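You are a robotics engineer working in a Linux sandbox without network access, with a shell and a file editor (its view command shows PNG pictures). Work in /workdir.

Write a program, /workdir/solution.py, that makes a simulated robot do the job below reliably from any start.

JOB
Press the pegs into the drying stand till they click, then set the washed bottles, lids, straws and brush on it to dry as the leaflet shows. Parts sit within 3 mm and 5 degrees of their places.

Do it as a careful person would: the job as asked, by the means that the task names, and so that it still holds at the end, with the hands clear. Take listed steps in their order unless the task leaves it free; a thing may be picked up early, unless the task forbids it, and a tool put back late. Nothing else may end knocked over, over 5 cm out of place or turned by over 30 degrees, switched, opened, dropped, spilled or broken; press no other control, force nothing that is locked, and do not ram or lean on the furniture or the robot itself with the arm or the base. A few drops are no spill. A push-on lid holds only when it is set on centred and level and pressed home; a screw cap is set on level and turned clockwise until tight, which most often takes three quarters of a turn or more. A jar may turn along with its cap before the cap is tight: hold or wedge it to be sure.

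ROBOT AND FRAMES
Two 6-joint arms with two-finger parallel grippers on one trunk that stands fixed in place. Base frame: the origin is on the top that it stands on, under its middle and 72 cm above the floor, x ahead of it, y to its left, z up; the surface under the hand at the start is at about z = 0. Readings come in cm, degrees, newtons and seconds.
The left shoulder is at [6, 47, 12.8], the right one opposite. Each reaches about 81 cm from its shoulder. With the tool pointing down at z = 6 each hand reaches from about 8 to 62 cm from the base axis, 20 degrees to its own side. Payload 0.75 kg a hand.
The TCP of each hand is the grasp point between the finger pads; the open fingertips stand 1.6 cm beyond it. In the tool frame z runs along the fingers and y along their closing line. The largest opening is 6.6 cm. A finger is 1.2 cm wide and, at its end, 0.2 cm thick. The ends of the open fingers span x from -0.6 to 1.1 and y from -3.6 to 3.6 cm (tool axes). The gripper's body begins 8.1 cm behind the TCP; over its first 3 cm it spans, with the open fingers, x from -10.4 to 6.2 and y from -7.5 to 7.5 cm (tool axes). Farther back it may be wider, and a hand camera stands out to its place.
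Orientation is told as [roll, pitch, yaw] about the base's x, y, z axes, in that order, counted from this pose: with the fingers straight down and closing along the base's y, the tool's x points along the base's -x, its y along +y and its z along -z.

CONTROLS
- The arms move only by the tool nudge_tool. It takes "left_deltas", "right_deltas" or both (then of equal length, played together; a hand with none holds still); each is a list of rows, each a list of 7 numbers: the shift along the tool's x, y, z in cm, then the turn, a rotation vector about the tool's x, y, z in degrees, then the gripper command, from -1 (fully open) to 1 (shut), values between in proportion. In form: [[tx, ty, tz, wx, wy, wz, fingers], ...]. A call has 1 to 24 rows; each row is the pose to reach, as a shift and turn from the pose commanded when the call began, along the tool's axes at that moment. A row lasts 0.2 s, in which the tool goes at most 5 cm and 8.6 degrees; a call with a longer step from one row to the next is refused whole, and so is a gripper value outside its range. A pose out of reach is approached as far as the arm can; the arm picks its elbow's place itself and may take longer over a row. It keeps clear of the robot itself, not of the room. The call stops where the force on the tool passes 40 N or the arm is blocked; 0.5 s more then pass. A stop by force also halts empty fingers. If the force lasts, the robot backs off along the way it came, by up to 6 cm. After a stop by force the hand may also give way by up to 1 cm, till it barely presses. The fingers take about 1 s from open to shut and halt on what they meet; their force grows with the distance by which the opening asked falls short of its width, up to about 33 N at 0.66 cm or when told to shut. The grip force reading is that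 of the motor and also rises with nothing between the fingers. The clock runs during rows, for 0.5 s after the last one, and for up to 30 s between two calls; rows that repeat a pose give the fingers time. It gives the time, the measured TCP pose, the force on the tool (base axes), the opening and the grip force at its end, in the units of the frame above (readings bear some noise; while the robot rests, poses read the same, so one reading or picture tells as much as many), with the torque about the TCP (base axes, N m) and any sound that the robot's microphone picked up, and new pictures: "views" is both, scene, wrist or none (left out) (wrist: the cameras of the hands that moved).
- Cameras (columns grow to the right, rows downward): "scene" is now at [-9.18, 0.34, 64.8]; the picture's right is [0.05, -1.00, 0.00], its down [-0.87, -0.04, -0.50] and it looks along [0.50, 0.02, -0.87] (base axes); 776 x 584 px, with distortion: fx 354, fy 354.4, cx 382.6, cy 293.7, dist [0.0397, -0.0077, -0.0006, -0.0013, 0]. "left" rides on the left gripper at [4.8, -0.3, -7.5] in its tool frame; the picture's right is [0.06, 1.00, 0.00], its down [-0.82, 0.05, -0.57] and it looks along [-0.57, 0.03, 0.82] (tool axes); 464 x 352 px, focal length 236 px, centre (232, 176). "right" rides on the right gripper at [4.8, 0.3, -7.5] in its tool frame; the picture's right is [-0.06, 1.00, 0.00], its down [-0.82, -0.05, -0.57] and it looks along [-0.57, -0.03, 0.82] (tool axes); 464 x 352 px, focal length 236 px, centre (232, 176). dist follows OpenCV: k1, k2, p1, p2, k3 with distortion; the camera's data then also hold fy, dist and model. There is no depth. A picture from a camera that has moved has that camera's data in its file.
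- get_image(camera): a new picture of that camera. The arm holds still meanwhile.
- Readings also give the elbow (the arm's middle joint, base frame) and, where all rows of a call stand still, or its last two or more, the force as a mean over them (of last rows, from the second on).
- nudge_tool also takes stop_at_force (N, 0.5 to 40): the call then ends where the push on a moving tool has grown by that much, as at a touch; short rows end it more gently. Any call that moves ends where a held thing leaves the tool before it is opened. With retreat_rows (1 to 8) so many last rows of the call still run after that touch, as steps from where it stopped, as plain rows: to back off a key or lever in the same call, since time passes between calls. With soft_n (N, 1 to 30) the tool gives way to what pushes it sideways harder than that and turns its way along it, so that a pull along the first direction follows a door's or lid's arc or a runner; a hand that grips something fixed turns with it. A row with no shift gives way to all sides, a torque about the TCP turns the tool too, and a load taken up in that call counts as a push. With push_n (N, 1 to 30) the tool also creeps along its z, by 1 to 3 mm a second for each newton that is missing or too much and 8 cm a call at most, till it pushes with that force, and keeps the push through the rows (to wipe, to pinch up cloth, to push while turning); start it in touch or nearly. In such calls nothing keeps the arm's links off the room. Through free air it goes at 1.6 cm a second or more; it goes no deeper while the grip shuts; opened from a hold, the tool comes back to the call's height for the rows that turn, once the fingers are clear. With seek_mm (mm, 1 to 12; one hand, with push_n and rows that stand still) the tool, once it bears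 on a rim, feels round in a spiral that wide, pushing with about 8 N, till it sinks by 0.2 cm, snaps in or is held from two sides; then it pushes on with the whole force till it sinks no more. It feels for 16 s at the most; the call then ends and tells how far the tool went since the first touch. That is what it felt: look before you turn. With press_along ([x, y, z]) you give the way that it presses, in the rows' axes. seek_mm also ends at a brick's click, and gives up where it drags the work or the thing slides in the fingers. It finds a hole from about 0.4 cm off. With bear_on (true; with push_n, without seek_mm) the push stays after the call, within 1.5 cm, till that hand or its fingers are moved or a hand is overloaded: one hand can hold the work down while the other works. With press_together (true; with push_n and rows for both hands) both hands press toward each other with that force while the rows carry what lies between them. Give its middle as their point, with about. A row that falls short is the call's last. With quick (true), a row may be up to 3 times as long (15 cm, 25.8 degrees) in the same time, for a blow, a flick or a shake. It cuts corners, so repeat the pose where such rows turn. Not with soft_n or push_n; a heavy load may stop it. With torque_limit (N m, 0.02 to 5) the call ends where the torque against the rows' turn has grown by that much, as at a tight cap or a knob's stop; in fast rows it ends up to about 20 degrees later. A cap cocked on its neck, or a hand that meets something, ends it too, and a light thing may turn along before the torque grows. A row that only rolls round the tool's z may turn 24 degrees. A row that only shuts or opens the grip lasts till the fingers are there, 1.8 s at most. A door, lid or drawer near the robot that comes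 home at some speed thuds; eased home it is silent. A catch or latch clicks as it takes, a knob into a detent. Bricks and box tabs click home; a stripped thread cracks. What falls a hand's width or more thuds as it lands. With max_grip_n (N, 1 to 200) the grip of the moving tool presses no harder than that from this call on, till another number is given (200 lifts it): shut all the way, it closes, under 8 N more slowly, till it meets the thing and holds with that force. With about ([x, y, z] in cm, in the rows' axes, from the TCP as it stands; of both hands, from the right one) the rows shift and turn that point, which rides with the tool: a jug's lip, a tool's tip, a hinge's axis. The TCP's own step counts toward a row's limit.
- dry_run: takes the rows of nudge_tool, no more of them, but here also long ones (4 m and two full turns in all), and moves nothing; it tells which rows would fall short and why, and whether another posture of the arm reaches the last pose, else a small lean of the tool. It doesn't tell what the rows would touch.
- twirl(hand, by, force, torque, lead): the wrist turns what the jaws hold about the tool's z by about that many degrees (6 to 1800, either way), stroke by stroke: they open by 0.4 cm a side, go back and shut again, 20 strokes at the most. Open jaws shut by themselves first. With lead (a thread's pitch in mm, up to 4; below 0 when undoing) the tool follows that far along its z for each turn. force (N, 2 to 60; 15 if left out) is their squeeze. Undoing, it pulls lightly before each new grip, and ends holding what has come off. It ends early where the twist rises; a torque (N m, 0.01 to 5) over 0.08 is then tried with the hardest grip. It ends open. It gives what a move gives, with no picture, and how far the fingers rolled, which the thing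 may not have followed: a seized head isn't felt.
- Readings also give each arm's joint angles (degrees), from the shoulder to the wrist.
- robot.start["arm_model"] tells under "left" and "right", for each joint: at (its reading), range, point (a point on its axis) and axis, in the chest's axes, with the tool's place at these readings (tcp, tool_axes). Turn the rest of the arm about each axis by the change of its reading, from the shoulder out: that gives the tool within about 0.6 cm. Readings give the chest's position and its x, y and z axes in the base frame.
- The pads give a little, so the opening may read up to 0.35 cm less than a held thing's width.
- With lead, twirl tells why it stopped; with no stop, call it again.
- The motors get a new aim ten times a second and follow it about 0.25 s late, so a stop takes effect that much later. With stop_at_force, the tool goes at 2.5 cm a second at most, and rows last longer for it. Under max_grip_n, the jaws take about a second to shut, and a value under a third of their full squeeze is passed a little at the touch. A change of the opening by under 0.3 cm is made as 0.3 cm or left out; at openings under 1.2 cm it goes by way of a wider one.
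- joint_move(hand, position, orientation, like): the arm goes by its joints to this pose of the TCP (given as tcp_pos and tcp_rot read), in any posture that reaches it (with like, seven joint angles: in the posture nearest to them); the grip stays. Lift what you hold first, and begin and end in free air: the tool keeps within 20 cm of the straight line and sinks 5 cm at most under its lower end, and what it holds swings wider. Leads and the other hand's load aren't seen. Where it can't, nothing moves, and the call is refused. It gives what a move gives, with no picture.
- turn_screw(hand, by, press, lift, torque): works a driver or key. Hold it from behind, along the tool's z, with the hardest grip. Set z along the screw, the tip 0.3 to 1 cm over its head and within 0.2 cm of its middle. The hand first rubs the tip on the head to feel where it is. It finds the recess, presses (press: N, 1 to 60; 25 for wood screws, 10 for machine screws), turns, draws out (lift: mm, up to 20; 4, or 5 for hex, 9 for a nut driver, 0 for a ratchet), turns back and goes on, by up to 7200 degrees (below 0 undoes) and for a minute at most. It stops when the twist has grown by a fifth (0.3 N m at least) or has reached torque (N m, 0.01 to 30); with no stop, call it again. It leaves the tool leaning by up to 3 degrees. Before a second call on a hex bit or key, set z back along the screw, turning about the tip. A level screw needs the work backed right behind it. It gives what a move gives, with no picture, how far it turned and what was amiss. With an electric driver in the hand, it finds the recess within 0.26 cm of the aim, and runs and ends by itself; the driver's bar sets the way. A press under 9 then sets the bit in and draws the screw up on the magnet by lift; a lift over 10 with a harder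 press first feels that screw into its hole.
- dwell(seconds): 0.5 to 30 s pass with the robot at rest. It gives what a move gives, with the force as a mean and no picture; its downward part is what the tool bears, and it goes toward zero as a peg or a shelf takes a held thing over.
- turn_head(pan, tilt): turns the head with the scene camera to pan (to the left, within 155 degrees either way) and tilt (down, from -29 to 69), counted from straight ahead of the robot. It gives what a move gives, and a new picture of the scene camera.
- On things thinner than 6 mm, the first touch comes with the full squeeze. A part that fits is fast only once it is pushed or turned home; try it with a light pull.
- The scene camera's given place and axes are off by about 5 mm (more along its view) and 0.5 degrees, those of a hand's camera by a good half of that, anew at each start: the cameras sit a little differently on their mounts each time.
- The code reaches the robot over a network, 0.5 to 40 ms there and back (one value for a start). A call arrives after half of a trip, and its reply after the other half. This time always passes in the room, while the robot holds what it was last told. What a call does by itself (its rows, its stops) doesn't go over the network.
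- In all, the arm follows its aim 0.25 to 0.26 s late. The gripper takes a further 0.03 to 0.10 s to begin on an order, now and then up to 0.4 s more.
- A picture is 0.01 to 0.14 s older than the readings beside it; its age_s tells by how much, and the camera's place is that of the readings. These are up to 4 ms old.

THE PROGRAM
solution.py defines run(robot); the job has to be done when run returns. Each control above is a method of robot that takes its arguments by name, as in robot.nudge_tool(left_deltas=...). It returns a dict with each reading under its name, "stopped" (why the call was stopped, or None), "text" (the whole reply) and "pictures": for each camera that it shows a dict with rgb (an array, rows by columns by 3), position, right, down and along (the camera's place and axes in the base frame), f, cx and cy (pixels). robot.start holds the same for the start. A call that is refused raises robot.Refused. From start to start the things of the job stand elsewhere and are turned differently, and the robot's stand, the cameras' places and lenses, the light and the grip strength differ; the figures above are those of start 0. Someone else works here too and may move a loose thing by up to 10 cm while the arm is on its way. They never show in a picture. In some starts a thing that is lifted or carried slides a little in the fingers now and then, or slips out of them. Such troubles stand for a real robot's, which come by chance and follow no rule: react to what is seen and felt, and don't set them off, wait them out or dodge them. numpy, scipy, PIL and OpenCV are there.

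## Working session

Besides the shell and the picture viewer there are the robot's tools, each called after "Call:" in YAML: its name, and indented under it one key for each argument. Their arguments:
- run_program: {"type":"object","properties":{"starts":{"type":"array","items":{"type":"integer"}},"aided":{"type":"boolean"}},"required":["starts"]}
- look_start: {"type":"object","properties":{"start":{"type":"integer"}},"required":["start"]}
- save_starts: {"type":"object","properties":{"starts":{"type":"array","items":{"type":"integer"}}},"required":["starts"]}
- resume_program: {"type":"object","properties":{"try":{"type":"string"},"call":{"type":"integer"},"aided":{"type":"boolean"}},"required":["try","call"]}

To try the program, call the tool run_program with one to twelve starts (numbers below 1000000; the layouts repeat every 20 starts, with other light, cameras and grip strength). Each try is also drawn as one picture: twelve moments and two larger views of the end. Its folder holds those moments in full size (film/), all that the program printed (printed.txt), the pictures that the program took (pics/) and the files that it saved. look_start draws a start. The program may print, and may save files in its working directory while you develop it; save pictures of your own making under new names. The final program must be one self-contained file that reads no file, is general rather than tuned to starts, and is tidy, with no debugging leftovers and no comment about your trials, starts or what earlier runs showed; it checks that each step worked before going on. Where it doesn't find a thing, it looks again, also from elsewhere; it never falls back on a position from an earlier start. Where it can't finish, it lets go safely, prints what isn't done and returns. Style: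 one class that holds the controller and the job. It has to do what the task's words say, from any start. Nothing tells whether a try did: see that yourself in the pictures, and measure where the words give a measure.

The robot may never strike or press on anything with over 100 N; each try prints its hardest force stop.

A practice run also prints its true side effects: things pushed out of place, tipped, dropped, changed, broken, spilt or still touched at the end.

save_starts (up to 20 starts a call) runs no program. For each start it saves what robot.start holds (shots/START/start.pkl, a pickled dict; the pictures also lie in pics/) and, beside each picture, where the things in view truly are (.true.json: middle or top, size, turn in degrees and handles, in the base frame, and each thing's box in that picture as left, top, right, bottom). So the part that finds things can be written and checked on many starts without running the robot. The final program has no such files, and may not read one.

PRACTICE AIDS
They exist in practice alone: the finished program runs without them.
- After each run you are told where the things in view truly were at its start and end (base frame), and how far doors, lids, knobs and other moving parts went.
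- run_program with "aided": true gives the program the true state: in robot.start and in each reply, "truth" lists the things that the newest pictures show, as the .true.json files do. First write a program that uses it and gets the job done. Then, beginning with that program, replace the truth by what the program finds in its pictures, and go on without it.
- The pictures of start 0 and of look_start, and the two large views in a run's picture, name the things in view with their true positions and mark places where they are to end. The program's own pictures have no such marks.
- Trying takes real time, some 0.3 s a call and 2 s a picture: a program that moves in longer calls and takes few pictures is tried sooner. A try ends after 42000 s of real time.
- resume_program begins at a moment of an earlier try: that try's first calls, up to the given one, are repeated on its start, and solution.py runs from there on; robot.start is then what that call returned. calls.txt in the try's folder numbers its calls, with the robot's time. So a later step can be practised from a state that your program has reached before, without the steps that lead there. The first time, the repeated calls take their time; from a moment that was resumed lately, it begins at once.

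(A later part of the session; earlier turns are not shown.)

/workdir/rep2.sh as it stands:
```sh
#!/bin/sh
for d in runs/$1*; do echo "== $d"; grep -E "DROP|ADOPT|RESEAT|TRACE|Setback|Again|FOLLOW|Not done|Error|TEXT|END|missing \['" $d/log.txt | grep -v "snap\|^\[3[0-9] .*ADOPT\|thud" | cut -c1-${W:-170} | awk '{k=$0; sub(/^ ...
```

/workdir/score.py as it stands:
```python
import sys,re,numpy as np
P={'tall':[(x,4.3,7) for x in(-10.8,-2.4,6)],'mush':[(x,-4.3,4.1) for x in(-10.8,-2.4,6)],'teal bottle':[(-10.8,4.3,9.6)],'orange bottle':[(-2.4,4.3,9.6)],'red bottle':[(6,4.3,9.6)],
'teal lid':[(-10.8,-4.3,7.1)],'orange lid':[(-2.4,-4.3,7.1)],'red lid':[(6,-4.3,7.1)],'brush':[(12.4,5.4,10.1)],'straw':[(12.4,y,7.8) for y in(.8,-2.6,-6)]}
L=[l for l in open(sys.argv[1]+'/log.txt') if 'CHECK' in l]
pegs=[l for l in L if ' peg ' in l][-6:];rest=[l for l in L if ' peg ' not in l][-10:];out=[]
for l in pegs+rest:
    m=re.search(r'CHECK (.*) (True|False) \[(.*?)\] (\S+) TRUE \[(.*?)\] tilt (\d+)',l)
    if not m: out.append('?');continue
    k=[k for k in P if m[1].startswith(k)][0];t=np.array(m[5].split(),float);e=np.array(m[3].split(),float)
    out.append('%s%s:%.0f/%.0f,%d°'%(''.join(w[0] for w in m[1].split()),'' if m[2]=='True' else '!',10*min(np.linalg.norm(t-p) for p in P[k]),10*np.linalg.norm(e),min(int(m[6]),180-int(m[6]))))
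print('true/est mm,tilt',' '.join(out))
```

Call:
run_program:
  starts: [306,307,309,310,319,312,313,316]
  aided: true

```text
start 306: the program ran to its end; ended at 1793 s after 812 calls; force stops 0; side effects: none; picture: runs/026_start306/film.png
truly, at the start (base frame, cm): drying stand base middle [24.4, -0.3, 2.4], turned -81.0 degrees; teal open bottle middle [39.6, 23.3, 7.4], turned 0.0 degrees; teal bottle lid middle [31.8, 31.5, 2.1], turned 0.0 degrees; thick straw middle [19.9, 31.5, 1.8], turned 0.0 degrees; orange open bottle middle [39.6, 39.7, 7.4], turned 0.0 degrees; orange bottle lid middle [31.8, 23.3, 2.1], turned 0.0 degrees; thick straw middle [23.1, 31.5, 1.8], turned 0.0 degrees; red open bottle middle [39.6, 31.5, 7.4], turned 0.0 degrees; red bottle lid middle [31.8, 39.7, 2.1], turned 0.0 degrees; thick straw middle [26.3, 31.5, 1.8], turned 0.0 degrees; small brush middle [22.2, -30.8, 2.5], turned 88.0 degrees; tall peg middle [38.6, -23.7, 6.6], turned -1.0 degrees; mushroom peg middle [30.1, -23.6, 3.7], turned -1.0 degrees; tall peg middle [38.5, -31.2, 6.6], turned -1.0 degrees; mushroom peg middle [30.0, -31.1, 3.7], turned -1.0 degrees; tall peg middle [38.4, -38.7, 6.6], turned -1.0 degrees
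truly, at the end (base frame, cm): drying stand base middle [24.2, -0.4, 2.4], turned -81.0 degrees; teal open bottle middle [26.8, 11.0, 9.7], turned -76.0 degrees; teal bottle lid middle [18.3, 9.5, 7.1], turned 34.0 degrees; thick straw middle [20.2, -13.6, 7.8], turned -36.0 degrees; orange open bottle middle [28.1, 2.6, 9.6], turned 47.0 degrees; orange bottle lid middle [19.6, 1.3, 7.1], turned 77.0 degrees; thick straw middle [23.6, -13.0, 7.8], turned -14.0 degrees; red open bottle middle [29.4, -5.8, 9.6], turned -173.0 degrees; red bottle lid middle [20.8, -7.0, 7.1], turned -131.0 degrees; thick straw middle [26.9, -12.5, 7.8], turned -41.0 degrees; small brush middle [31.5, -11.8, 10.1], turned 135.0 degrees; tall peg middle [26.8, 10.9, 7.1], turned 132.0 degrees; tall peg middle [28.1, 2.6, 7.0], turned -178.0 degrees; mushroom peg middle [19.6, 1.3, 4.1], turned -107.0 degrees; tall peg middle [29.4, -5.7, 7.0], turned 113.0 degrees; mushroom peg middle [20.9, -7.0, 4.2], turned -105.0 degrees
[812 1793s] CHECK straw True [-0.05 -0.14  0.12] 0.3 TRUE [12.41 -6.02  7.8 ] tilt 0
[812 1793s] END real 1960s

start 307: the program ran to its end; ended at 2057 s after 923 calls; force stops 0; side effects: none; picture: runs/026_start307/film.png
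truly, at the start (base frame, cm): drying stand base middle [26.5, 1.0, 2.4], turned -94.0 degrees; teal open bottle middle [39.7, 28.1, 7.4], turned 1.0 degrees; teal bottle lid middle [31.7, 36.1, 2.1], turned 1.0 degrees; thick straw middle [19.8, 35.9, 1.8], turned 1.0 degrees; orange open bottle middle [39.3, 44.5, 7.4], turned 1.0 degrees; orange bottle lid middle [31.9, 27.9, 2.1], turned 1.0 degrees; thick straw middle [23.0, 35.9, 1.8], turned 1.0 degrees; red open bottle middle [39.5, 36.3, 7.4], turned 1.0 degrees; red bottle lid middle [31.5, 44.3, 2.1], turned 1.0 degrees; thick straw middle [26.2, 36.0, 1.8], turned 1.0 degrees; small brush middle [20.4, -35.7, 2.5], turned 96.0 degrees; tall peg middle [35.6, -26.3, 6.6], turned 7.0 degrees; mushroom peg middle [27.2, -27.4, 3.7], turned 7.0 degrees; tall peg middle [36.6, -33.8, 6.6], turned 7.0 degrees; mushroom peg middle [28.1, -34.8, 3.7], turned 7.0 degrees; mushroom peg middle [29.1, -42.3, 3.7], turned 7.0 degrees
truly, at the end (base frame, cm): drying stand base middle [26.5, 1.0, 2.4], turned -94.0 degrees; teal open bottle middle [31.5, 11.6, 9.8], turned 91.0 degrees; teal bottle lid middle [23.1, 12.2, 7.1], turned -85.0 degrees; thick straw middle [19.6, -10.9, 7.8], turned -30.0 degrees; orange open bottle middle [31.0, 3.1, 9.6], turned -61.0 degrees; orange bottle lid middle [22.3, 3.8, 7.1], turned -54.0 degrees; thick straw middle [23.0, -11.1, 7.8], turned 104.0 degrees; red open bottle middle [30.3, -5.3, 9.6], turned -36.0 degrees; red bottle lid middle [21.7, -4.6, 7.1], turned 49.0 degrees; thick straw middle [26.4, -11.4, 7.8], turned -2.0 degrees; small brush middle [30.9, -11.7, 10.1], turned 151.0 degrees; tall peg middle [31.5, 11.5, 7.2], turned 129.0 degrees; tall peg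 middle [30.9, 3.1, 7.0], turned 88.0 degrees; mushroom peg middle [22.3, 3.7, 4.1], turned 130.0 degrees; tall peg middle [30.3, -5.3, 7.0], turned 87.0 degrees; mushroom peg middle [21.7, -4.6, 4.1], turned -152.0 degrees
[923 2057s] CHECK straw True [-0.02  0.02 -0.02] 0.3 TRUE [12.35 -6.05  7.8 ] tilt 0
[923 2057s] END real 2274s

start 309: the program ran to its end; ended at 1708 s after 799 calls; force stops 0; side effects: none; picture: runs/026_start309/film.png
truly, at the start (base frame, cm): drying stand base middle [26.5, -0.7, 2.4], turned -90.0 degrees; teal open bottle middle [39.6, 23.3, 7.4], turned 0.0 degrees; teal bottle lid middle [31.8, 31.5, 2.1], turned 0.0 degrees; thick straw middle [19.9, 31.5, 1.8], turned 0.0 degrees; orange open bottle middle [39.6, 39.7, 7.4], turned 0.0 degrees; orange bottle lid middle [31.8, 23.3, 2.1], turned 0.0 degrees; thick straw middle [23.1, 31.5, 1.8], turned 0.0 degrees; red open bottle middle [39.6, 31.5, 7.4], turned 0.0 degrees; red bottle lid middle [31.8, 39.7, 2.1], turned 0.0 degrees; thick straw middle [26.3, 31.5, 1.8], turned 0.0 degrees; small brush middle [22.3, -33.1, 2.5], turned 82.0 degrees; tall peg middle [39.4, -27.7, 6.6], turned -7.0 degrees; mushroom peg middle [31.0, -26.7, 3.7], turned -7.0 degrees; tall peg middle [38.5, -35.1, 6.6], turned -7.0 degrees; mushroom peg middle [30.1, -34.1, 3.7], turned -7.0 degrees; tall peg middle [37.6, -42.6, 6.6], turned -7.0 degrees
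truly, at the end (base frame, cm): drying stand base middle [26.4, -0.7, 2.4], turned -90.0 degrees; teal open bottle middle [30.6, 10.0, 9.6], turned 14.0 degrees; teal bottle lid middle [22.1, 10.0, 7.1], turned -92.0 degrees; thick straw middle [20.5, -13.2, 7.8], turned -62.0 degrees; orange open bottle middle [30.6, 1.7, 9.6], turned -172.0 degrees; orange bottle lid middle [22.0, 1.6, 7.1], turned -27.0 degrees; thick straw middle [23.9, -13.2, 7.8], turned -44.0 degrees; red open bottle middle [30.8, -6.6, 9.7], turned -16.0 degrees; red bottle lid middle [22.2, -6.7, 7.1], turned -131.0 degrees; thick straw middle [27.3, -13.1, 7.8], turned 56.0 degrees; small brush middle [31.8, -13.1, 10.1], turned 142.0 degrees; tall peg middle [30.6, 10.1, 7.0], turned 141.0 degrees; tall peg middle [30.7, 1.7, 7.0], turned 168.0 degrees; mushroom peg middle [22.1, 1.6, 4.2], turned -88.0 degrees; tall peg middle [30.7, -6.7, 7.1], turned 17.0 degrees; mushroom peg middle [22.1, -6.8, 4.1], turned -112.0 degrees
[799 1708s] CHECK straw True [ 0.04 -0.04  0.08] 0.4 TRUE [12.5 -5.9  7.8] tilt 0
[799 1708s] END real 1918s

start 310: the program ran to its end; ended at 3413 s after 1388 calls; force stops 0; side effects: none; picture: runs/026_start310/film.png
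truly, at the start (base frame, cm): drying stand base middle [24.3, 0.0, 2.4], turned -92.0 degrees; teal open bottle middle [39.6, 23.3, 7.4], turned 0.0 degrees; teal bottle lid middle [31.8, 31.5, 2.1], turned 0.0 degrees; thick straw middle [19.9, 31.5, 1.8], turned 0.0 degrees; orange open bottle middle [39.6, 39.7, 7.4], turned 0.0 degrees; orange bottle lid middle [31.8, 23.3, 2.1], turned 0.0 degrees; thick straw middle [23.1, 31.5, 1.8], turned 0.0 degrees; red open bottle middle [39.6, 31.5, 7.4], turned 0.0 degrees; red bottle lid middle [31.8, 39.7, 2.1], turned 0.0 degrees; thick straw middle [26.3, 31.5, 1.8], turned 0.0 degrees; small brush middle [20.5, -37.4, 2.5], turned 97.0 degrees; tall peg middle [35.6, -27.8, 6.6], turned 8.0 degrees; mushroom peg middle [27.2, -29.0, 3.7], turned 8.0 degrees; tall peg middle [36.6, -35.2, 6.6], turned 8.0 degrees; mushroom peg middle [28.2, -36.4, 3.7], turned 8.0 degrees; tall peg middle [37.7, -42.6, 6.6], turned 8.0 degrees
truly, at the end (base frame, cm): drying stand base middle [24.3, -0.1, 2.4], turned -92.0 degrees; teal open bottle middle [29.0, 10.8, 9.6], turned -13.0 degrees; teal bottle lid middle [20.5, 10.8, 7.1], turned -109.0 degrees; thick straw middle [21.3, -12.4, 7.8], turned -32.0 degrees; orange open bottle middle [28.7, 1.8, 9.6], turned 9.0 degrees; orange bottle lid middle [20.1, 2.5, 7.1], turned 108.0 degrees; thick straw middle [24.7, -12.5, 7.8], turned 22.0 degrees; red open bottle middle [25.7, 6.5, 3.8], turned 103.0 degrees; red bottle lid middle [19.7, -6.0, 7.1], turned -140.0 degrees; thick straw middle [17.9, -12.3, 7.8], turned -62.0 degrees; small brush middle [29.3, -12.6, 10.1], turned -87.0 degrees; tall peg middle [29.0, 10.6, 7.0], turned 152.0 degrees; tall peg middle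 [28.7, 2.0, 7.0], turned 91.0 degrees; mushroom peg middle [20.1, 2.5, 4.2], turned -83.0 degrees; tall peg middle [28.4, -6.2, 7.0], turned 86.0 degrees; mushroom peg middle [19.8, -5.9, 4.1], turned -90.0 degrees
Not done: red bottle
[1388 3413s] END real 3573s

start 319: the program ran to its end; ended at 2061 s after 935 calls; force stops 0; side effects: none; picture: runs/026_start319/film.png
truly, at the start (base frame, cm): drying stand base middle [24.9, -0.1, 2.4], turned -81.0 degrees; teal open bottle middle [39.4, 23.2, 7.4], turned 0.0 degrees; teal bottle lid middle [31.6, 31.4, 2.1], turned 0.0 degrees; thick straw middle [19.7, 31.4, 1.8], turned 0.0 degrees; orange open bottle middle [39.3, 39.6, 7.4], turned 0.0 degrees; orange bottle lid middle [31.6, 23.2, 2.1], turned 0.0 degrees; thick straw middle [22.9, 31.4, 1.8], turned 0.0 degrees; red open bottle middle [39.4, 31.4, 7.4], turned 0.0 degrees; red bottle lid middle [31.5, 39.6, 2.1], turned 0.0 degrees; thick straw middle [26.1, 31.4, 1.8], turned 0.0 degrees; small brush middle [19.8, -34.8, 2.5], turned 94.0 degrees; tall peg middle [35.4, -26.1, 6.6], turned 5.0 degrees; mushroom peg middle [27.0, -26.8, 3.7], turned 5.0 degrees; tall peg middle [36.1, -33.5, 6.6], turned 5.0 degrees; mushroom peg middle [27.6, -34.3, 3.7], turned 5.0 degrees; tall peg middle [36.7, -41.0, 6.6], turned 5.0 degrees
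truly, at the end (base frame, cm): drying stand base middle [24.8, -0.1, 2.4], turned -81.0 degrees; teal open bottle middle [27.3, 11.2, 9.6], turned 41.0 degrees; teal bottle lid middle [19.0, 9.8, 7.1], turned -32.0 degrees; thick straw middle [20.8, -13.3, 7.8], turned 93.0 degrees; orange open bottle middle [28.6, 2.9, 9.6], turned 39.0 degrees; orange bottle lid middle [20.1, 1.5, 7.1], turned 102.0 degrees; thick straw middle [24.2, -12.7, 7.8], turned 50.0 degrees; red open bottle middle [30.0, -5.4, 9.6], turned 1.0 degrees; red bottle lid middle [21.5, -6.8, 7.1], turned -73.0 degrees; thick straw middle [27.5, -12.3, 7.8], turned -41.0 degrees; small brush middle [32.0, -11.4, 10.1], turned 147.0 degrees; tall peg middle [27.3, 11.2, 7.0], turned 138.0 degrees; tall peg middle [28.6, 2.9, 7.0], turned 175.0 degrees; mushroom peg middle [20.2, 1.6, 4.2], turned -55.0 degrees; tall peg middle [30.0, -5.4, 7.0], turned 20.0 degrees; mushroom peg middle [21.5, -6.7, 4.1], turned -101.0 degrees
[935 2061s] CHECK straw True [ 0.1  -0.02 -0.11] 0.8 TRUE [12.41 -6.02  7.8 ] tilt 0
[935 2061s] END real 2272s

start 312: the program ran to its end; ended at 1993 s after 910 calls; force stops 0; side effects: none; picture: runs/026_start312/film.png
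truly, at the start (base frame, cm): drying stand base middle [25.7, 0.3, 2.4], turned -90.0 degrees; teal open bottle middle [39.2, 28.4, 7.4], turned 0.0 degrees; teal bottle lid middle [31.4, 36.5, 2.1], turned 0.0 degrees; thick straw middle [19.5, 36.5, 1.8], turned 0.0 degrees; orange open bottle middle [39.2, 44.8, 7.4], turned 0.0 degrees; orange bottle lid middle [31.4, 28.3, 2.1], turned 0.0 degrees; thick straw middle [22.7, 36.5, 1.8], turned 0.0 degrees; red open bottle middle [39.2, 36.6, 7.4], turned 0.0 degrees; red bottle lid middle [31.4, 44.7, 2.1], turned 0.0 degrees; thick straw middle [25.9, 36.5, 1.8], turned 0.0 degrees; small brush middle [19.5, -36.1, 2.5], turned 106.0 degrees; tall peg middle [33.0, -24.3, 6.6], turned 17.0 degrees; mushroom peg middle [24.9, -26.8, 3.7], turned 17.0 degrees; tall peg middle [35.2, -31.5, 6.6], turned 17.0 degrees; mushroom peg middle [27.0, -33.9, 3.7], turned 17.0 degrees; tall peg middle [37.4, -38.6, 6.6], turned 17.0 degrees
truly, at the end (base frame, cm): drying stand base middle [25.6, 0.1, 2.4], turned -89.0 degrees; teal open bottle middle [29.6, 11.0, 9.6], turned -79.0 degrees; teal bottle lid middle [21.1, 10.8, 7.1], turned -105.0 degrees; thick straw middle [19.7, -12.4, 7.8], turned -33.0 degrees; orange open bottle middle [29.9, 2.5, 9.7], turned -79.0 degrees; orange bottle lid middle [21.2, 2.4, 7.1], turned -95.0 degrees; thick straw middle [23.1, -12.4, 7.8], turned -29.0 degrees; red open bottle middle [30.0, -5.8, 9.6], turned 0.0 degrees; red bottle lid middle [21.4, -5.9, 7.1], turned 99.0 degrees; thick straw middle [26.5, -12.3, 7.8], turned -67.0 degrees; small brush middle [31.1, -12.2, 10.1], turned 128.0 degrees; tall peg middle [29.6, 11.1, 7.0], turned -116.0 degrees; tall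 peg middle [29.9, 2.5, 7.1], turned 90.0 degrees; mushroom peg middle [21.3, 2.5, 4.1], turned 128.0 degrees; tall peg middle [29.9, -5.9, 7.0], turned -133.0 degrees; mushroom peg middle [21.4, -6.0, 4.1], turned 126.0 degrees
[910 1992s] CHECK straw True [ 0.09 -0.07 -0.21] 0.8 TRUE [12.4  -6.12  7.8 ] tilt 0
[910 1992s] END real 2164s

start 313: the program ran to its end; ended at 3241 s after 1535 calls; force stops 4, the hardest at 50 N; side effects: none; picture: runs/026_start313/film.png
truly, at the start (base frame, cm): drying stand base middle [25.7, 0.0, 2.4], turned -78.0 degrees; teal open bottle middle [39.6, 23.3, 7.4], turned 0.0 degrees; teal bottle lid middle [31.8, 31.5, 2.1], turned 0.0 degrees; thick straw middle [19.9, 31.5, 1.8], turned 0.0 degrees; orange open bottle middle [39.6, 39.7, 7.4], turned 0.0 degrees; orange bottle lid middle [31.8, 23.3, 2.1], turned 0.0 degrees; thick straw middle [23.1, 31.5, 1.8], turned 0.0 degrees; red open bottle middle [39.6, 31.5, 7.4], turned 0.0 degrees; red bottle lid middle [31.8, 39.7, 2.1], turned 0.0 degrees; thick straw middle [26.3, 31.5, 1.8], turned 0.0 degrees; small brush middle [20.8, -36.5, 2.5], turned 92.0 degrees; tall peg middle [36.6, -28.2, 6.6], turned 3.0 degrees; mushroom peg middle [28.1, -28.7, 3.7], turned 3.0 degrees; tall peg middle [37.1, -35.7, 6.6], turned 3.0 degrees; mushroom peg middle [28.6, -36.2, 3.7], turned 3.0 degrees; tall peg middle [37.5, -43.2, 6.6], turned 3.0 degrees
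truly, at the end (base frame, cm): drying stand base middle [25.6, -0.1, 2.4], turned -78.0 degrees; teal open bottle middle [27.7, 11.2, 9.7], turned 30.0 degrees; teal bottle lid middle [19.2, 9.5, 7.1], turned -72.0 degrees; thick straw middle [22.2, -13.5, 7.8], turned -74.0 degrees; orange open bottle middle [29.2, 3.2, 9.6], turned -46.0 degrees; orange bottle lid middle [20.9, 1.4, 7.1], turned -68.0 degrees; thick straw middle [25.5, -12.8, 7.8], turned 109.0 degrees; red open bottle middle [39.5, 31.5, 7.4], turned 0.0 degrees; red bottle lid middle [22.6, -6.9, 7.1], turned 54.0 degrees; thick straw middle [28.9, -12.1, 7.8], turned -45.0 degrees; small brush middle [33.4, -11.1, 10.1], turned -169.0 degrees; tall peg middle [27.6, 11.3, 7.1], turned 100.0 degrees; tall peg middle [29.3, 3.1, 7.0], turned 96.0 degrees; mushroom peg middle [20.9, 1.3, 4.1], turned 110.0 degrees; tall peg middle [31.1, -5.0, 7.1], turned -134.0 degrees; mushroom peg middle [22.6, -6.9, 4.1], turned 122.0 degrees
Not done: tall peg, red bottle
[1535 3241s] END real 3257s

start 316: the program ran to its end; ended at 2346 s after 1013 calls; force stops 1, the hardest at 40 N; side effects: none; picture: runs/026_start316/film.png
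truly, at the start (base frame, cm): drying stand base middle [24.1, 1.7, 2.4], turned -87.0 degrees; teal open bottle middle [39.5, 25.1, 7.4], turned -2.0 degrees; teal bottle lid middle [32.0, 33.6, 2.1], turned -2.0 degrees; thick straw middle [20.1, 34.1, 1.8], turned -2.0 degrees; orange open bottle middle [40.1, 41.5, 7.4], turned -2.0 degrees; orange bottle lid middle [31.7, 25.4, 2.1], turned -2.0 degrees; thick straw middle [23.3, 34.0, 1.8], turned -2.0 degrees; red open bottle middle [39.8, 33.3, 7.4], turned -2.0 degrees; red bottle lid middle [32.3, 41.8, 2.1], turned -2.0 degrees; thick straw middle [26.5, 33.8, 1.8], turned -2.0 degrees; small brush middle [21.7, -34.1, 2.5], turned 91.0 degrees; tall peg middle [37.8, -26.2, 6.6], turned 2.0 degrees; mushroom peg middle [29.3, -26.5, 3.7], turned 2.0 degrees; tall peg middle [38.0, -33.7, 6.6], turned 2.0 degrees; mushroom peg middle [29.5, -34.0, 3.7], turned 2.0 degrees; tall peg middle [38.3, -41.2, 6.6], turned 2.0 degrees
truly, at the end (base frame, cm): drying stand base middle [24.1, 1.7, 2.4], turned -88.0 degrees; teal open bottle middle [27.9, 12.5, 9.6], turned 26.0 degrees; teal bottle lid middle [19.4, 12.3, 7.1], turned -83.0 degrees; thick straw middle [18.6, -11.0, 7.8], turned -36.0 degrees; orange open bottle middle [28.4, 4.3, 9.6], turned 66.0 degrees; orange bottle lid middle [19.7, 4.0, 7.1], turned 86.0 degrees; thick straw middle [22.0, -10.9, 7.8], turned -31.0 degrees; red open bottle middle [28.7, -4.1, 9.6], turned 39.0 degrees; red bottle lid middle [27.9, -0.1, 2.5], turned 13.0 degrees; thick straw middle [25.4, -10.7, 7.8], turned 0.0 degrees; small brush middle [30.0, -10.4, 10.1], turned 108.0 degrees; tall peg middle [27.9, 12.6, 7.0], turned 144.0 degrees; tall peg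 middle [28.3, 4.2, 7.0], turned 21.0 degrees; mushroom peg middle [20.0, -4.5, 4.1], turned 65.0 degrees; tall peg middle [28.6, -4.1, 7.0], turned 23.0 degrees; mushroom peg middle [19.7, 3.9, 4.1], turned 21.0 degrees
Not done: red lid
[1013 2346s] END real 2578s
```

```bash
cd /workdir; sh rep2.sh 026 | grep -v "FOLLOW\|^DROPS\|TRACE fill > carry_to > put > travel > follow > play" | cut -c1-165
```

```text
== runs/026_start306
[162 348s] DROP tall peg from [ 40.68 -38.56  15.99] axis [-0.01 -0.03  1.  ]
Setback: the tall peg has slipped in the right hand
[171 375s] ADOPT tall peg [ 52.66 -36.63   1.14] tilt 99 [([52.9, -36.3, 1.3], 99)]
[174 382s] ADOPT tall peg [ 52.75 -36.63   1.02] tilt 99 [([52.9, -36.3, 1.3], 99)]
[345 745s] DROP red bottle from [33.52 27.87 17.3 ] axis [ 0.16  0.34 -0.93]
Setback: the red bottle has slipped in the left hand
[353 765s] ADOPT red bottle [37.65 29.73  7.39] tilt 179 [([37.6, 29.8, 7.4], 0)]
[356 773s] ADOPT red bottle [37.64 29.71  7.4 ] tilt 180 [([37.6, 29.8, 7.4], 0)]
Setback: the red bottle has slipped in the right hand
[404 892s] ADOPT red bottle [51.13 -2.38  2.44] tilt 90 [([51.0, -2.2, 2.6], 90)]
[408 902s] ADOPT red bottle [51.15 -2.39  2.4 ] tilt 89 [([51.0, -2.2, 2.6], 90)]
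[635 1398s] DROP teal lid from [32.56 30.91 14.32] axis [-0.01  0.    1.  ]
Setback: the teal lid has slipped in the left hand
[645 1426s] ADOPT teal lid [33.65 30.7   1.83] tilt 0 [([33.4, 30.7, 2.1], 0)]
[648 1433s] ADOPT teal lid [33.62 30.61  1.99] tilt 0 [([33.4, 30.7, 2.1], 0)]
[812 1793s] END real 1960s
true/est mm,tilt tp:1/1,0° tp:1/1,0° tp:1/1,0° mp:0/1,1° mp:1/1,0° mp:1/1,0° rb:2/1,0° ob:1/1,0° tb:1/2,0° rl:1/2,1° ol:0/1,0° tl:1/1,0° b:0/1,0° s:0/2,0° s:1/0,0° s
== runs/026_start307
[232 483s] DROP mushroom peg from [ 29.67 -17.85   9.  ] axis [ 0.11 -0.03  0.99]
Setback: the mushroom peg has slipped in the right hand
[242 512s] ADOPT mushroom peg [ 30.49 -17.87   1.58] tilt 82 []
[246 523s] ADOPT mushroom peg [ 30.76 -17.99   1.07] tilt 85 []
[459 1014s] DROP teal bottle from [22.49 14.21 21.99] axis [-0.06 -0.72  0.69]
Setback: the teal bottle has slipped in the left hand
[469 1043s] ADOPT teal bottle [38.78 18.77  2.53] tilt 91 [([39.0, 18.8, 2.6], 90)]
[472 1052s] ADOPT teal bottle [38.83 18.77  2.55] tilt 90 [([39.0, 18.8, 2.6], 90)]
[479 1083s] TRACE fill > pick > grip > glide > follow
Setback: the left arm does not get where it is sent
[491 1115s] TRACE fill > pick > grip > glide > follow
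Setback: the left arm does not get where it is sent
[499 1130s] ADOPT teal bottle [38.99 18.52  2.39] tilt 90 [([39.1, 18.5, 2.6], 90)]
[593 1343s] TRACE fill > pick > grip > confirm
Setback: the orange lid is not seen where it should be
[603 1368s] ADOPT orange lid [37.98 33.98  1.91] tilt 0 [([38.3, 34.0, 2.1], 0)]
[606 1374s] ADOPT orange lid [37.94 33.98  1.96] tilt 0 [([38.3, 34.0, 2.1], 0)]
[758 1673s] DROP straw from [23.9  -4.13 36.64] axis [-0.04  0.33  0.94]
Setback: the straw has slipped in the left hand
[768 1701s] ADOPT straw [ 31.76 -20.18   2.09] tilt 86 [([31.5, -19.7, 1.8], 85)]
[771 1709s] ADOPT straw [ 31.73 -19.99   1.9 ] tilt 82 [([31.5, -19.7, 1.8], 85)]
[803 1774s] RESEAT
[923 2057s] END real 2274s
true/est mm,tilt tp:1/1,0° tp:1/1,0° tp:1/1,0° mp:1/1,0° mp:1/1,1° mp:1/1,1° rb:1/1,0° ob:0/2,0° tb:2/2,0° rl:1/1,0° ol:1/1,0° tl:2/2,1° b:1/1,0° s:0/2,0° s:1/1,0° s
== runs/026_start309
[326 690s] DROP orange bottle from [33.35 32.26 12.95] axis [-0.18 -0.34 -0.92]
Setback: the orange bottle has slipped in the left hand
[334 711s] ADOPT orange bottle [38.75 39.72  2.78] tilt 90 [([38.8, 39.4, 3.0], 90)]
[337 719s] ADOPT orange bottle [38.81 39.72  2.72] tilt 90 [([38.8, 39.4, 3.0], 90)]
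[471 1007s] DROP orange lid from [32.53 21.8   5.6 ] axis [-0.01 -0.12  0.99]
Setback: the orange lid has slipped in the left hand
[480 1033s] ADOPT orange lid [33.15 22.31  1.27] tilt 94 [([32.7, 22.3, 2.1], 0)]
[483 1040s] ADOPT orange lid [32.61 22.5   1.94] tilt 0 [([32.7, 22.3, 2.1], 0)]
[514 1119s] ADOPT teal lid [30.35 34.95  1.89] tilt 0 [([30.4, 34.7, 2.1], 0)]
[550 1202s] ADOPT teal lid [30.42 34.99  1.78] tilt 1 [([30.4, 34.7, 2.1], 0)]
[623 1353s] DROP straw from [ 27.22 -13.14  15.63] axis [-0.    0.05  1.  ]
Again: the left arm does not get where it is sent
Again: the left arm does not get where it is sent
[639 1378s] TRACE fill > carry_to > put > travel > follow
Setback: the left arm does not get where it is sent
[663 1421s] TRACE fill > pick > grip
Setback: the straw lies otherwise than planned
[728 1546s] RESEAT
[799 1708s] END real 1918s
true/est mm,tilt tp:1/1,0° tp:0/1,0° tp:1/1,0° mp:1/1,1° mp:1/1,1° mp:1/1,1° rb:2/1,0° ob:1/1,0° tb:1/1,0° rl:1/1,0° ol:1/1,0° tl:1/1,0° b:0/1,0° s:1/1,0° s:1/1,0° s
== runs/026_start310
[48 131s] DROP tall peg from [35.67 -5.25 11.11] axis [ 0.1 -0.   1. ]
Setback: the tall peg has slipped in the right hand
[58 157s] ADOPT tall peg [44.77 -5.43  1.19] tilt 99 [([44.7, -5.6, 1.3], 99)]
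[62 166s] ADOPT tall peg [44.8  -5.43  1.13] tilt 100 [([44.7, -5.6, 1.3], 99)]
[202 450s] DROP mushroom peg from [20.13 11.15 12.45] axis [-0.02 -0.07  1.  ]
Setback: the mushroom peg has slipped in the right hand
[213 480s] ADOPT mushroom peg [26.78  3.95  2.01] tilt 83 [([26.7, 3.8, 2.1], 82)]
[217 490s] ADOPT mushroom peg [26.77  3.87  2.15] tilt 79 [([26.7, 3.8, 2.1], 82)]
[379 852s] DROP red bottle from [27.    3.12 27.57] axis [0.29 0.07 0.95]
Setback: the red bottle has slipped in the left hand
[389 882s] ADOPT straw [26.08 31.57  1.82] tilt 90 [([23.1, 31.5, 1.8], 90), ([26.3, 31.5, 1.8], 90)]
[432 1000s] TRACE fill > search
Setback: the red bottle is nowhere to be seen
[477 1120s] TRACE fill > search
Setback: the red bottle is nowhere to be seen
[735 1797s] ADOPT straw [26.01 31.29  1.8 ] tilt 90 [([23.1, 31.5, 1.8], 90), ([26.3, 31.5, 1.8], 90)]
[792 1914s] ADOPT red bottle [26.71  6.34  3.63] tilt 82 [([26.6, 6.7, 3.8], 98)]
[1029 2404s] ADOPT straw [26.03 31.06  1.77] tilt 90 [([23.1, 31.5, 1.8], 90), ([26.3, 31.5, 1.8], 90)]
[1107 2568s] DROP brush from [ 27.8  -21.7   12.27] axis [0.73 0.35 0.59]
Setback: the brush has slipped in the right hand
[1116 2593s] ADOPT brush [ 31.55 -22.19   1.  ] tilt 88 [([30.9, -21.6, 1.2], 86)]
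[1119 2600s] ADOPT brush [ 31.58 -22.15   1.08] tilt 86 [([30.9, -21.6, 1.2], 86)]
[1263 2885s] ADOPT straw [25.86 31.08  1.88] tilt 91 [([26.2, 31.5, 1.8], 90)]
[1317 3019s] ADOPT red bottle [25.98  5.97  3.72] tilt 84 [([25.7, 6.5, 3.8], 97)]
[1317 3019s] TRACE fill > plan
Setback: there is no way to grip the red bottle
[1318 3034s] TRACE fill > plan
Setback: there is no way to grip the red bottle
[1322 3051s] ADOPT red bottle [25.95  5.98  3.76] tilt 84 [([25.7, 6.5, 3.8], 97)]
[1328 3101s] ADOPT red bottle [25.96  5.96  3.75] tilt 84 [([25.7, 6.5, 3.8], 97)]
[1337 3157s] ADOPT red bottle [25.95  5.97  3.77] tilt 84 [([25.7, 6.5, 3.8], 97)]
[1360 3258s] ADOPT red bottle [25.97  6.    3.74] tilt 84 [([25.7, 6.5, 3.8], 97)]
[1366 3304s] ADOPT red bottle [25.94  5.97  3.77] tilt 83 [([25.7, 6.5, 3.8], 97)]
[1372 3351s] ADOPT red bottle [25.94  5.97  3.77] tilt 83 [([25.7, 6.5, 3.8], 97)]
Not done: red bottle
[1388 3413s] END real 3573s
true/est mm,tilt tp:1/1,0° tp:1/0,0° tp:1/1,0° mp:1/1,0° mp:1/1,1° mp:1/1,1° rb!:143/163,83° ob:4/1,2° tb:3/2,1° rl:1/1,0° ol:1/1,1° tl:1/2,0° b:1/1,0° s:0/4,0° s:0/
== runs/026_start312
[48 130s] DROP tall peg from [33.81 -2.63 10.57] axis [ 0.09 -0.1   0.99]
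Setback: the tall peg has slipped in the right hand
[58 157s] ADOPT tall peg [45.89 -1.09  1.15] tilt 99 [([46.6, -0.9, 1.3], 99)]
[62 167s] ADOPT tall peg [45.96 -1.07  1.11] tilt 99 [([46.6, -0.9, 1.3], 99)]
[505 1121s] DROP red lid from [33.43 35.66 14.93] axis [-0.01  0.19  0.98]
Setback: the red lid has slipped in the left hand
[514 1146s] ADOPT red lid [39.39 31.16  2.06] tilt 146 [([40.0, 31.2, 2.1], 145)]
[518 1156s] ADOPT red lid [39.25 31.05  2.27] tilt 145 [([40.0, 31.2, 2.1], 145)]
[698 1513s] DROP straw from [32.66  9.23 26.84] axis [ 0.01 -0.51  0.86]
Setback: the straw has slipped in the left hand
[707 1541s] ADOPT straw [44.91 31.63  0.87] tilt 90 []
[710 1547s] ADOPT straw [36.71  9.17  1.96] tilt 97 [([40.5, 9.5, 1.4], 99)]
Again: the straw cannot be set down as it is held
[746 1628s] TRACE fill > pick > grip
Setback: the straw lies otherwise than planned
[863 1876s] ADOPT teal bottle [27.63 12.64  9.53] tilt 5 [([28.7, 12.1, 9.8], 167)]
[910 1992s] END real 2164s
true/est mm,tilt tp:2/1,0° tp:1/1,0° tp:1/1,0° mp:1/1,0° mp:1/1,1° mp:1/1,1° rb:0/1,0° ob:1/2,0° tb:1/1,2° rl:1/0,0° ol:1/1,0° tl:0/1,0° b:1/1,0° s:1/3,0° s:1/3,0° s
== runs/026_start313
[189 400s] ADOPT tall peg [31.3  -5.14  6.91] tilt 1 [([31.1, -5.0, 7.0], 1)]
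[258 527s] ADOPT tall peg [31.48 -4.91  6.96] tilt 4 [([31.2, -4.8, 7.1], 4)]
[335 665s] DROP mushroom peg from [25.69 -2.44  8.78] axis [0.14 0.02 0.99]
Setback: the mushroom peg has slipped in the right hand
[346 696s] ADOPT mushroom peg [26.93 -1.28  1.92] tilt 83 [([26.6, -1.1, 2.1], 82)]
[350 708s] ADOPT mushroom peg [27.06 -1.26  1.55] tilt 84 [([26.6, -1.1, 2.1], 82)]
[504 1045s] ADOPT tall peg [31.28 -5.25  6.94] tilt 1 [([31.0, -5.1, 7.1], 1)]
   [520] TEXT ['stopped in row 4 (right hand): the force on the tool passed its limit at 40 N (the readings are from after the stop); the commanded pose is now the m
Setback: stopped in row 4 (right hand): the force on the tool passed its limit at 40 N (the readings are from after the stop); the commanded pose is now the measured
[573 1167s] ADOPT tall peg [31.34 -5.15  6.88] tilt 2 [([31.1, -5.0, 7.0], 2)]
   [631] TEXT ['stopped in row 4 (right hand): the force on the tool passed its limit at 41 N (the readings are from after the stop); the commanded pose is now the m
Setback: stopped in row 4 (right hand): the force on the tool passed its limit at 41 N (the readings are from after the stop); the commanded pose is now the measured
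[642 1294s] ADOPT tall peg [31.31 -5.09  6.94] tilt 2 [([31.1, -4.9, 7.0], 3)]
[728 1475s] ADOPT tall peg [31.31 -5.11  6.92] tilt 2 [([31.1, -4.9, 7.0], 3)]
   [745] TEXT ['stopped in row 4 (right hand): the force on the tool passed its limit at 40 N (the readings are from after the stop); the commanded pose is now the m
Setback: stopped in row 4 (right hand): the force on the tool passed its limit at 40 N (the readings are from after the stop); the commanded pose is now the measured
[798 1600s] ADOPT tall peg [31.31 -5.12  7.  ] tilt 2 [([31.2, -4.9, 7.0], 3)]
[868 1730s] ADOPT tall peg [31.44 -5.14  6.94] tilt 3 [([31.3, -4.9, 7.0], 3)]
[1165 2350s] DROP brush from [ 27.48 -25.06  11.95] axis [ 0.99 -0.04  0.09]
Setback: the brush has slipped in the right hand
[1175 2379s] ADOPT brush [ 23.82 -23.54   1.69] tilt 88 [([23.7, -23.3, 1.8], 88)]
[1179 2388s] ADOPT brush [ 23.77 -23.51   1.74] tilt 88 [([23.7, -23.3, 1.8], 88)]
[1189 2412s] TRACE fill > pick > grip
Setback: the fingers meet something beside the brush
[1296 2612s] RESEAT
[1342 2710s] DROP straw from [ 23.93 -11.54  27.93] axis [-0.02 -0.09  1.  ]
Setback: the straw has slipped in the left hand
[1352 2739s] ADOPT straw [ 20.03 -14.2    7.32] tilt 1 []
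[1360 2762s] TRACE fill > pick > grip
Setback: the straw lies otherwise than planned
Setback: the straw lies otherwise than planned
[1380 2804s] ADOPT straw [ 21.64 -15.11   6.62] tilt 19 [([25.5, -12.8, 7.8], 0)]
Setback: the grip on the straw is 0.0 cm wide
[1401 2868s] ADOPT straw [ 23.9  -12.36   7.76] tilt 1 [([25.5, -12.8, 7.8], 0)]
Setback: the grip on the straw is 0.0 cm wide
[1422 2933s] ADOPT straw [ 27.39 -22.35   1.32] tilt 99 [([27.2, -22.5, 1.4], 81)]
[1426 2943s] ADOPT straw [ 27.3  -22.77   1.36] tilt 98 [([27.2, -22.5, 1.4], 81)]
   [1437] TEXT ['stopped in row 6 (right hand): the force on the tool passed its limit at 50 N (the readings are from after the stop); the commanded pose is now the 
[1439 2981s] TRACE fill > pick > grip > glide > follow > play
Setback: stopped in row 6 (right hand): the force on the tool passed its limit at 50 N (the readings are from after the stop); the commanded pose is now the measured
[1449 3006s] ADOPT straw [ 27.32 -22.74   1.35] tilt 99 [([27.2, -22.5, 1.4], 81)]
Setback: the fingers meet something beside the straw
Not done: tall peg, red bottle
[1535 3241s] END real 3257s
true/est mm,tilt tp:1/1,0° tp:0/1,0° tp!:3/0,4° mp:1/1,0° mp:1/1,0° mp:1/1,0° rb!:376/396,0° ob:1/2,0° tb:2/1,0° rl:1/1,0° ol:0/1,0° tl:1/2,0° b:1/1,0° s:1/2,0° s:1/
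== runs/026_start316
[87 202s] DROP tall peg from [28.39  3.83 10.38] axis [-0.    0.01  1.  ]
Setback: the tall peg has slipped in the right hand
[97 228s] ADOPT tall peg [24.32 11.09  2.  ] tilt 98 [([24.0, 11.4, 2.1], 99)]
[101 238s] ADOPT tall peg [24.28 11.1   2.03] tilt 98 [([24.0, 11.4, 2.1], 99)]
[219 455s] DROP mushroom peg from [ 30.06 -34.08  10.68] axis [-0.01  0.01  1.  ]
Setback: the mushroom peg has slipped in the right hand
[228 482s] ADOPT mushroom peg [ 27.34 -39.89   1.59] tilt 85 [([27.3, -39.4, 1.6], 82)]
[231 487s] ADOPT mushroom peg [ 27.35 -39.83   1.62] tilt 86 [([27.3, -39.4, 1.6], 82)]
   [352] TEXT ['stopped in row 10 (left hand): the force on the tool passed its limit at 40 N (the readings are from after the stop); the commanded pose is now the m
Again: stopped in row 10 (left hand): the force on the tool passed its limit at 40 N (the readings are from after the stop); the commanded pose is now the measured o
   [443] TEXT ['stopped in row 5 (left hand): the held thing left the tool; the commanded pose is now the measured one']
[446 963s] TRACE fill > pick > glide > follow > play
Setback: the orange bottle has slipped in the left hand
   [448] TEXT ['stopped in row 3 (left hand): the held thing left the tool; the commanded pose is now the measured one']
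[457 987s] ADOPT orange bottle [ 9.54 19.24  2.4 ] tilt 89 [([9.2, 19.5, 2.6], 90)]
[460 996s] ADOPT orange bottle [ 9.57 19.2   2.49] tilt 90 [([9.2, 19.5, 2.6], 90)]
[690 1479s] DROP brush from [ 29.97 -11.86  13.49] axis [0.07 0.06 1.  ]
Setback: the brush has slipped in the right hand
[700 1505s] ADOPT brush [ 30.26 -13.9    0.15] tilt 93 [([28.6, -12.7, 2.6], 92)]
[703 1513s] ADOPT brush [ 28.8  -13.11   2.24] tilt 93 [([28.6, -12.7, 2.6], 92)]
[906 1957s] ADOPT red lid [28.32 -0.61  2.15] tilt 147 [([27.9, -0.1, 2.5], 161)]
[910 1968s] ADOPT red lid [28.02 -0.77  2.82] tilt 154 [([27.9, -0.1, 2.5], 161)]
[910 1968s] TRACE fill > plan
Setback: there is no way to grip the red lid
[911 1976s] TRACE fill > plan
Setback: there is no way to grip the red lid
[915 1989s] ADOPT red lid [28.72 -0.26  2.12] tilt 142 [([27.9, -0.1, 2.5], 161)]
[937 2063s] ADOPT red lid [27.77  0.18  2.99] tilt 85 [([27.9, -0.1, 2.5], 161)]
[956 2129s] ADOPT red lid [27.72  0.12  3.09] tilt 88 [([27.9, -0.1, 2.5], 161)]
[979 2210s] ADOPT red lid [28.23 -0.39  3.46] tilt 0 [([27.9, -0.1, 2.5], 161)]
[991 2260s] ADOPT red lid [28.01 -0.47  3.84] tilt 0 [([27.9, -0.1, 2.5], 161)]
[997 2291s] ADOPT red lid [28.29 -0.12  2.46] tilt 146 [([27.9, -0.1, 2.5], 161)]
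Not done: red lid
[1013 2346s] END real 2578s
true/est mm,tilt tp:1/1,0° tp:1/1,0° tp:1/1,0° mp:1/1,0° mp:1/1,1° mp:1/1,1° rb:1/1,0° ob:1/2,0° tb:2/1,0° rl!:101/90,19° ol:1/2,0° tl:1/1,0° b:1/1,0° s:1/3,0° s:1/3
== runs/026_start319
[188 385s] DROP mushroom peg from [ 29.61 -30.29  13.35] axis [-0.01  0.08  1.  ]
Setback: the mushroom peg has slipped in the right hand
[198 410s] ADOPT mushroom peg [ 23.96 -24.24   3.64] tilt 179 [([23.7, -24.5, 3.5], 180)]
[201 417s] ADOPT mushroom peg [ 23.99 -24.29   3.49] tilt 179 [([23.7, -24.5, 3.5], 180)]
[502 1086s] DROP red lid from [19.54 -3.12 18.55] axis [0.13 0.08 0.99]
Setback: the red lid has slipped in the left hand
[512 1115s] ADOPT red lid [19.88 -4.06  1.61] tilt 152 [([19.5, -4.1, 2.5], 0)]
[516 1124s] ADOPT red lid [19.5  -4.09  2.48] tilt 1 [([19.5, -4.1, 2.5], 0)]
[526 1147s] TRACE fill > pick > grip
Setback: the fingers meet something beside the red lid
[542 1181s] TRACE fill > pick > grip
Setback: the grip on the red lid is 4.85 cm wide
[552 1209s] ADOPT red lid [19.77 -4.01  1.56] tilt 152 [([19.4, -4.1, 2.5], 0)]
[556 1219s] ADOPT red lid [19.63 -3.93  2.01] tilt 0 [([19.4, -4.1, 2.5], 0)]
Setback: the fingers meet something beside the red lid
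[644 1422s] DROP teal lid from [30.44 27.49 19.91] axis [0.02 0.04 1.  ]
Setback: the teal lid has slipped in the left hand
[654 1453s] ADOPT teal lid [30.8  27.19  1.89] tilt 0 [([31.2, 26.9, 2.1], 0)]
[657 1460s] ADOPT teal lid [30.74 27.11  2.07] tilt 0 [([31.2, 26.9, 2.1], 0)]
[767 1684s] DROP straw from [27.5  23.96 23.38] axis [-0.78 -0.61  0.11]
Setback: the straw has slipped in the left hand
[776 1707s] ADOPT straw [27.13 24.43  0.9 ] tilt 91 [([27.4, 24.2, 0.8], 90)]
[779 1715s] ADOPT straw [27.07 24.38  0.94] tilt 91 [([27.4, 24.2, 0.8], 90)]
Setback: the fingers meet something beside the straw
Setback: the fingers meet something beside the straw
[809 1770s] ADOPT straw [26.96 24.65  1.22] tilt 89 [([27.2, 24.4, 0.8], 90)]
[836 1836s] RESEAT
[935 2061s] END real 2272s
true/est mm,tilt tp:1/2,0° tp:1/1,0° tp:1/1,0° mp:1/1,0° mp:0/1,1° mp:0/1,1° rb:1/1,0° ob:1/1,0° tb:1/1,0° rl:1/1,1° ol:1/1,1° tl:2/2,0° b:1/1,0° s:1/3,0° s:1/1,0° s
```

```bash
cd /workdir && awk '/^\[1[0-9][0-9] |^ *\[1[0-9][0-9]\]/' runs/026_start313/log.txt | sed -n '/PLAN tall/,$p' | cut -c1-175 | head -120
```

```text
[101 229s] PLAN tall peg right cost 1.6 h 5.0 lean 35 at [ 37.5  -43.51   6.38] q [ 25.  11. 118. -31.  71. 132.] [ 45.  26.  93.  44.  58. -95.]  1.5s
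[111 262s]   obs [('tall peg', 147.0, 0.96)] wrong []
[112 265s]   glide [ 0.03  0.12 -0.03] [0.4 0.8 2.7]
[113 266s]   obs [('tall peg', 138.0, 0.99)] wrong []
[114 268s]   glide [ 0.01  0.06 -0.03] [0.5 1.1 3.5]
[116 271s]   glide [ 0.12  0.05 -0.05] [ 0.6  0.1 -4.5]
[117 272s]   obs [('tall peg', 73.0, 0.95)] wrong []
[120 283s]   obs [('tall peg', 157.0, 0.97), ('stand', 453.0, 0.95)] wrong []
[120 283s]   held [ 0.11 -0.16  3.74] 0.5 p -34.8 s 0.1 [ 3.09 -0.    4.31] w 0.86 TRUE [ 6.13  4.32 10.8 ] tilt 1
[121 285s]   glide [-0.01 -0.09 -0.07] off [ 0.02 -0.1   2.33] 0.4 [-0.1  0.2  2.3]
[122 286s]   obs [('tall peg', 164.0, 0.99), ('stand', 425.0, 0.95)] wrong []
[122 286s]   held [ 0.05 -0.12  2.33] 0.3 p -34.7 s 0.1 [ 3.09 -0.    4.29] w 0.86 TRUE [6.21 4.2  9.4 ] tilt 0
[123 288s]   glide [-0.   -0.12 -0.05] off [ 0.03 -0.11  1.6 ] 0.3 [-0.1  0.4  2.6]
[124 290s]   glide [ 0.   -0.03  0.41] off [ 0.02 -0.    0.81] 0.3 [-2.9 -4.5  6.2]
[125 291s]   obs [('tall peg', 167.0, 0.98), ('stand', 389.0, 0.94)] wrong []
[125 291s]   held [-0.    0.03  0.82] 0.8 p -34.0 s -0.0 [3.06 0.01 4.31] w 0.86 TRUE [6.11 4.22 7.9 ] tilt 1
[126 293s]   press 10 [-0.   -0.   -0.21] [1.2 0.1 8.1]
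[127 294s]   press 16 [-0.03 -0.09 -0.2 ] [ 1.8  2.1 17.2]
[128 295s]   press 21 [ 0.06 -0.09 -0.07] [ 1.4  1.6 19.3]
[129 297s]   press 26 [ 0.04 -0.09 -0.13] [ 3.4  3.4 22.9]
[130 298s]   press 30 [ 0.03 -0.02 -0.15] [ 4.2  5.5 29.2]
[131 299s]   press 32 [ 0.02 -0.01 -0.18] [ 3.2  5.6 31.2]
[132 300s]   press 33 [ 0.01  0.01 -0.03] [ 1.   4.2 30.4]
[133 302s]   press 33 [ 0.    0.02 -0.05] [ 0.6  3.4 30.6]
   [134] TEXT ['heard: snap']
[135 304s]   obs [('tall peg', 155.0, 0.99), ('stand', 420.0, 0.94)] wrong []
[135 304s]   held [-0.04  0.06  0.04] 4.4 p -29.1 s 0.6 [ 2.62 -0.05  4.32] w 0.86 TRUE [6.35 4.37 7.1 ] tilt 4
[136 307s]   glide [ 0.02 -0.    0.46] off [ 0.01  0.02 -0.  ] 0.4 [-5.6 -7.8  6.3]
[137 308s]   obs [('tall peg', 157.0, 0.97), ('stand', 390.0, 0.94)] wrong []
[137 308s]   held [0.01 0.01 0.02] 0.7 p -30.0 s 0.2 [ 2.65 -0.    4.28] w 0.86 TRUE [5.96 4.44 7.1 ] tilt 1
[140 313s]   glide [ 0.07 -0.07 -0.01] [ 0.5  0.7 -4.3]
[141 314s]   obs [('tall peg', 246.0, 0.98), ('stand', 502.0, 0.95)] wrong []
[141 314s] FREE tall peg [-0.01  0.02  0.04] 1.0 stand [25.89 -0.18] TRUE [5.86 4.46 7.1 ] tilt 1
[142 315s]   obs [] wrong []
[147 326s]   obs [('tall peg', 195.0, 1.0), ('stand', 413.0, 0.96)] wrong []
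[147 326s] FREE tall peg [0.03 0.02 0.02] 0.8 stand [25.9  -0.21] TRUE [5.86 4.46 7.1 ] tilt 1
[148 329s]   glide [-0.01 -0.04  0.06] [-0.8 -0.2  2.9]
[149 331s]   glide [-0.   -0.09  0.1 ] [ 0.8 -0.4  2.5]
[150 333s]   glide [-0.02  0.12  0.5 ] [ 0.  -0.9  7.9]
[151 334s]   press 10 [ 0.03  0.12 -0.03] [-0.9 -2.6 11.4]
[152 336s]   press 16 [-0.08  0.02 -0.  ] [ 2.1  3.2 18. ]
[153 337s]   press 21 [-0.05 -0.1  -0.02] [ 0.3  0.6 20.4]
[154 338s]   press 26 [ 0.   -0.   -0.01] [-1.  -1.1 24.9]
[155 340s]   press 30 [-0.   -0.01 -0.01] [ 2.1  3.4 36.1]
[156 341s]   press 32 [-0.02 -0.05  0.  ] [ 0.3 -0.1 29.5]
[157 342s]   press 33 [-0.01  0.   -0.  ] [ 0.9  2.  33.9]
[158 343s]   press 33 [0. 0. 0.] [-1.8 -2.7 29.9]
[160 347s]   glide [-0.03  0.03 -0.04] [ 1.1  3.1 -2.4]
[162 349s]   obs [('tall peg', 191.0, 0.99), ('stand', 405.0, 0.95)] wrong []
[162 349s] FREE tall peg [ 0.05  0.01 -0.06] 1.0 stand [25.91 -0.21] TRUE [5.86 4.46 7.  ] tilt 1
[163 350s]   obs [] wrong []
[168 361s]   obs [('tall peg', 209.0, 1.0), ('stand', 412.0, 0.96)] wrong []
[168 361s] FREE tall peg [ 0.04  0.   -0.04] 1.1 stand [25.92 -0.19] TRUE [5.86 4.46 7.  ] tilt 1
[169 363s]   glide [-0.05 -0.    0.05] [ 0.6 -0.1  3.1]
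[170 365s]   glide [-0.07 -0.02 -0.18] [0.6 1.4 2.8]
[171 367s]   glide [0.1  0.17 0.53] [-1.3  1.  11.6]
[172 368s]   press 10 [-0.    0.01  0.01] [-1.5 -3.6  6.5]
[173 369s]   press 16 [-0.09 -0.08 -0.02] [ 2.6  4.7 22.5]
[174 371s]   press 21 [-0.03 -0.01 -0.  ] [ 0.   1.7 20.4]
[175 372s]   press 26 [ 0.01 -0.    0.  ] [-2.1 -1.7 21.4]
[176 373s]   press 30 [-0.01 -0.01 -0.01] [ 1.9  4.1 37.7]
[177 374s]   press 32 [ 0.   -0.01  0.  ] [-0.1 -0.1 26.4]
[178 376s]   press 33 [ 0.01  0.01 -0.  ] [ 2.7  3.1 39.6]
[179 377s]   press 33 [-0.02 -0.05  0.02] [-3.7 -4.9 21.7]
[181 380s]   glide [ 0.08 -0.04  0.04] [-0.1  0.9 -3.4]
[183 383s]   obs [('tall peg', 192.0, 1.0), ('stand', 393.0, 0.94)] wrong []
[183 383s] FREE tall peg [ 0.06  0.01 -0.05] 1.0 stand [25.91 -0.2 ] TRUE [5.86 4.46 7.  ] tilt 1
[184 384s]   obs [] wrong []
[189 400s]   obs [] wrong []
[189 400s]   obs [('tall peg', 107.0, 1.0)] wrong []
[189 400s] ADOPT tall peg [31.3  -5.14  6.91] tilt 1 [([31.1, -5.0, 7.0], 1)]
[195 422s]   obs [('tall peg', 207.0, 1.0), ('stand', 404.0, 0.94)] wrong []
[195 422s] FREE tall peg [ 0.04  0.01 -0.05] 1.0 stand [25.92 -0.21] TRUE [5.86 4.46 7.  ] tilt 1
[196 424s]   glide [ 0.04 -0.04  0.09] [-0.3  0.8  3.6]
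[197 426s]   glide [-0.13 -0.02 -0.13] [ 0.  -1.   1.6]
[198 427s]   glide [-0.04  0.09  0.54] [-0.5 -0.5 10.1]
[199 429s]   press 10 [0.01 0.01 0.01] [-0.1 -0.3 10.5]
```

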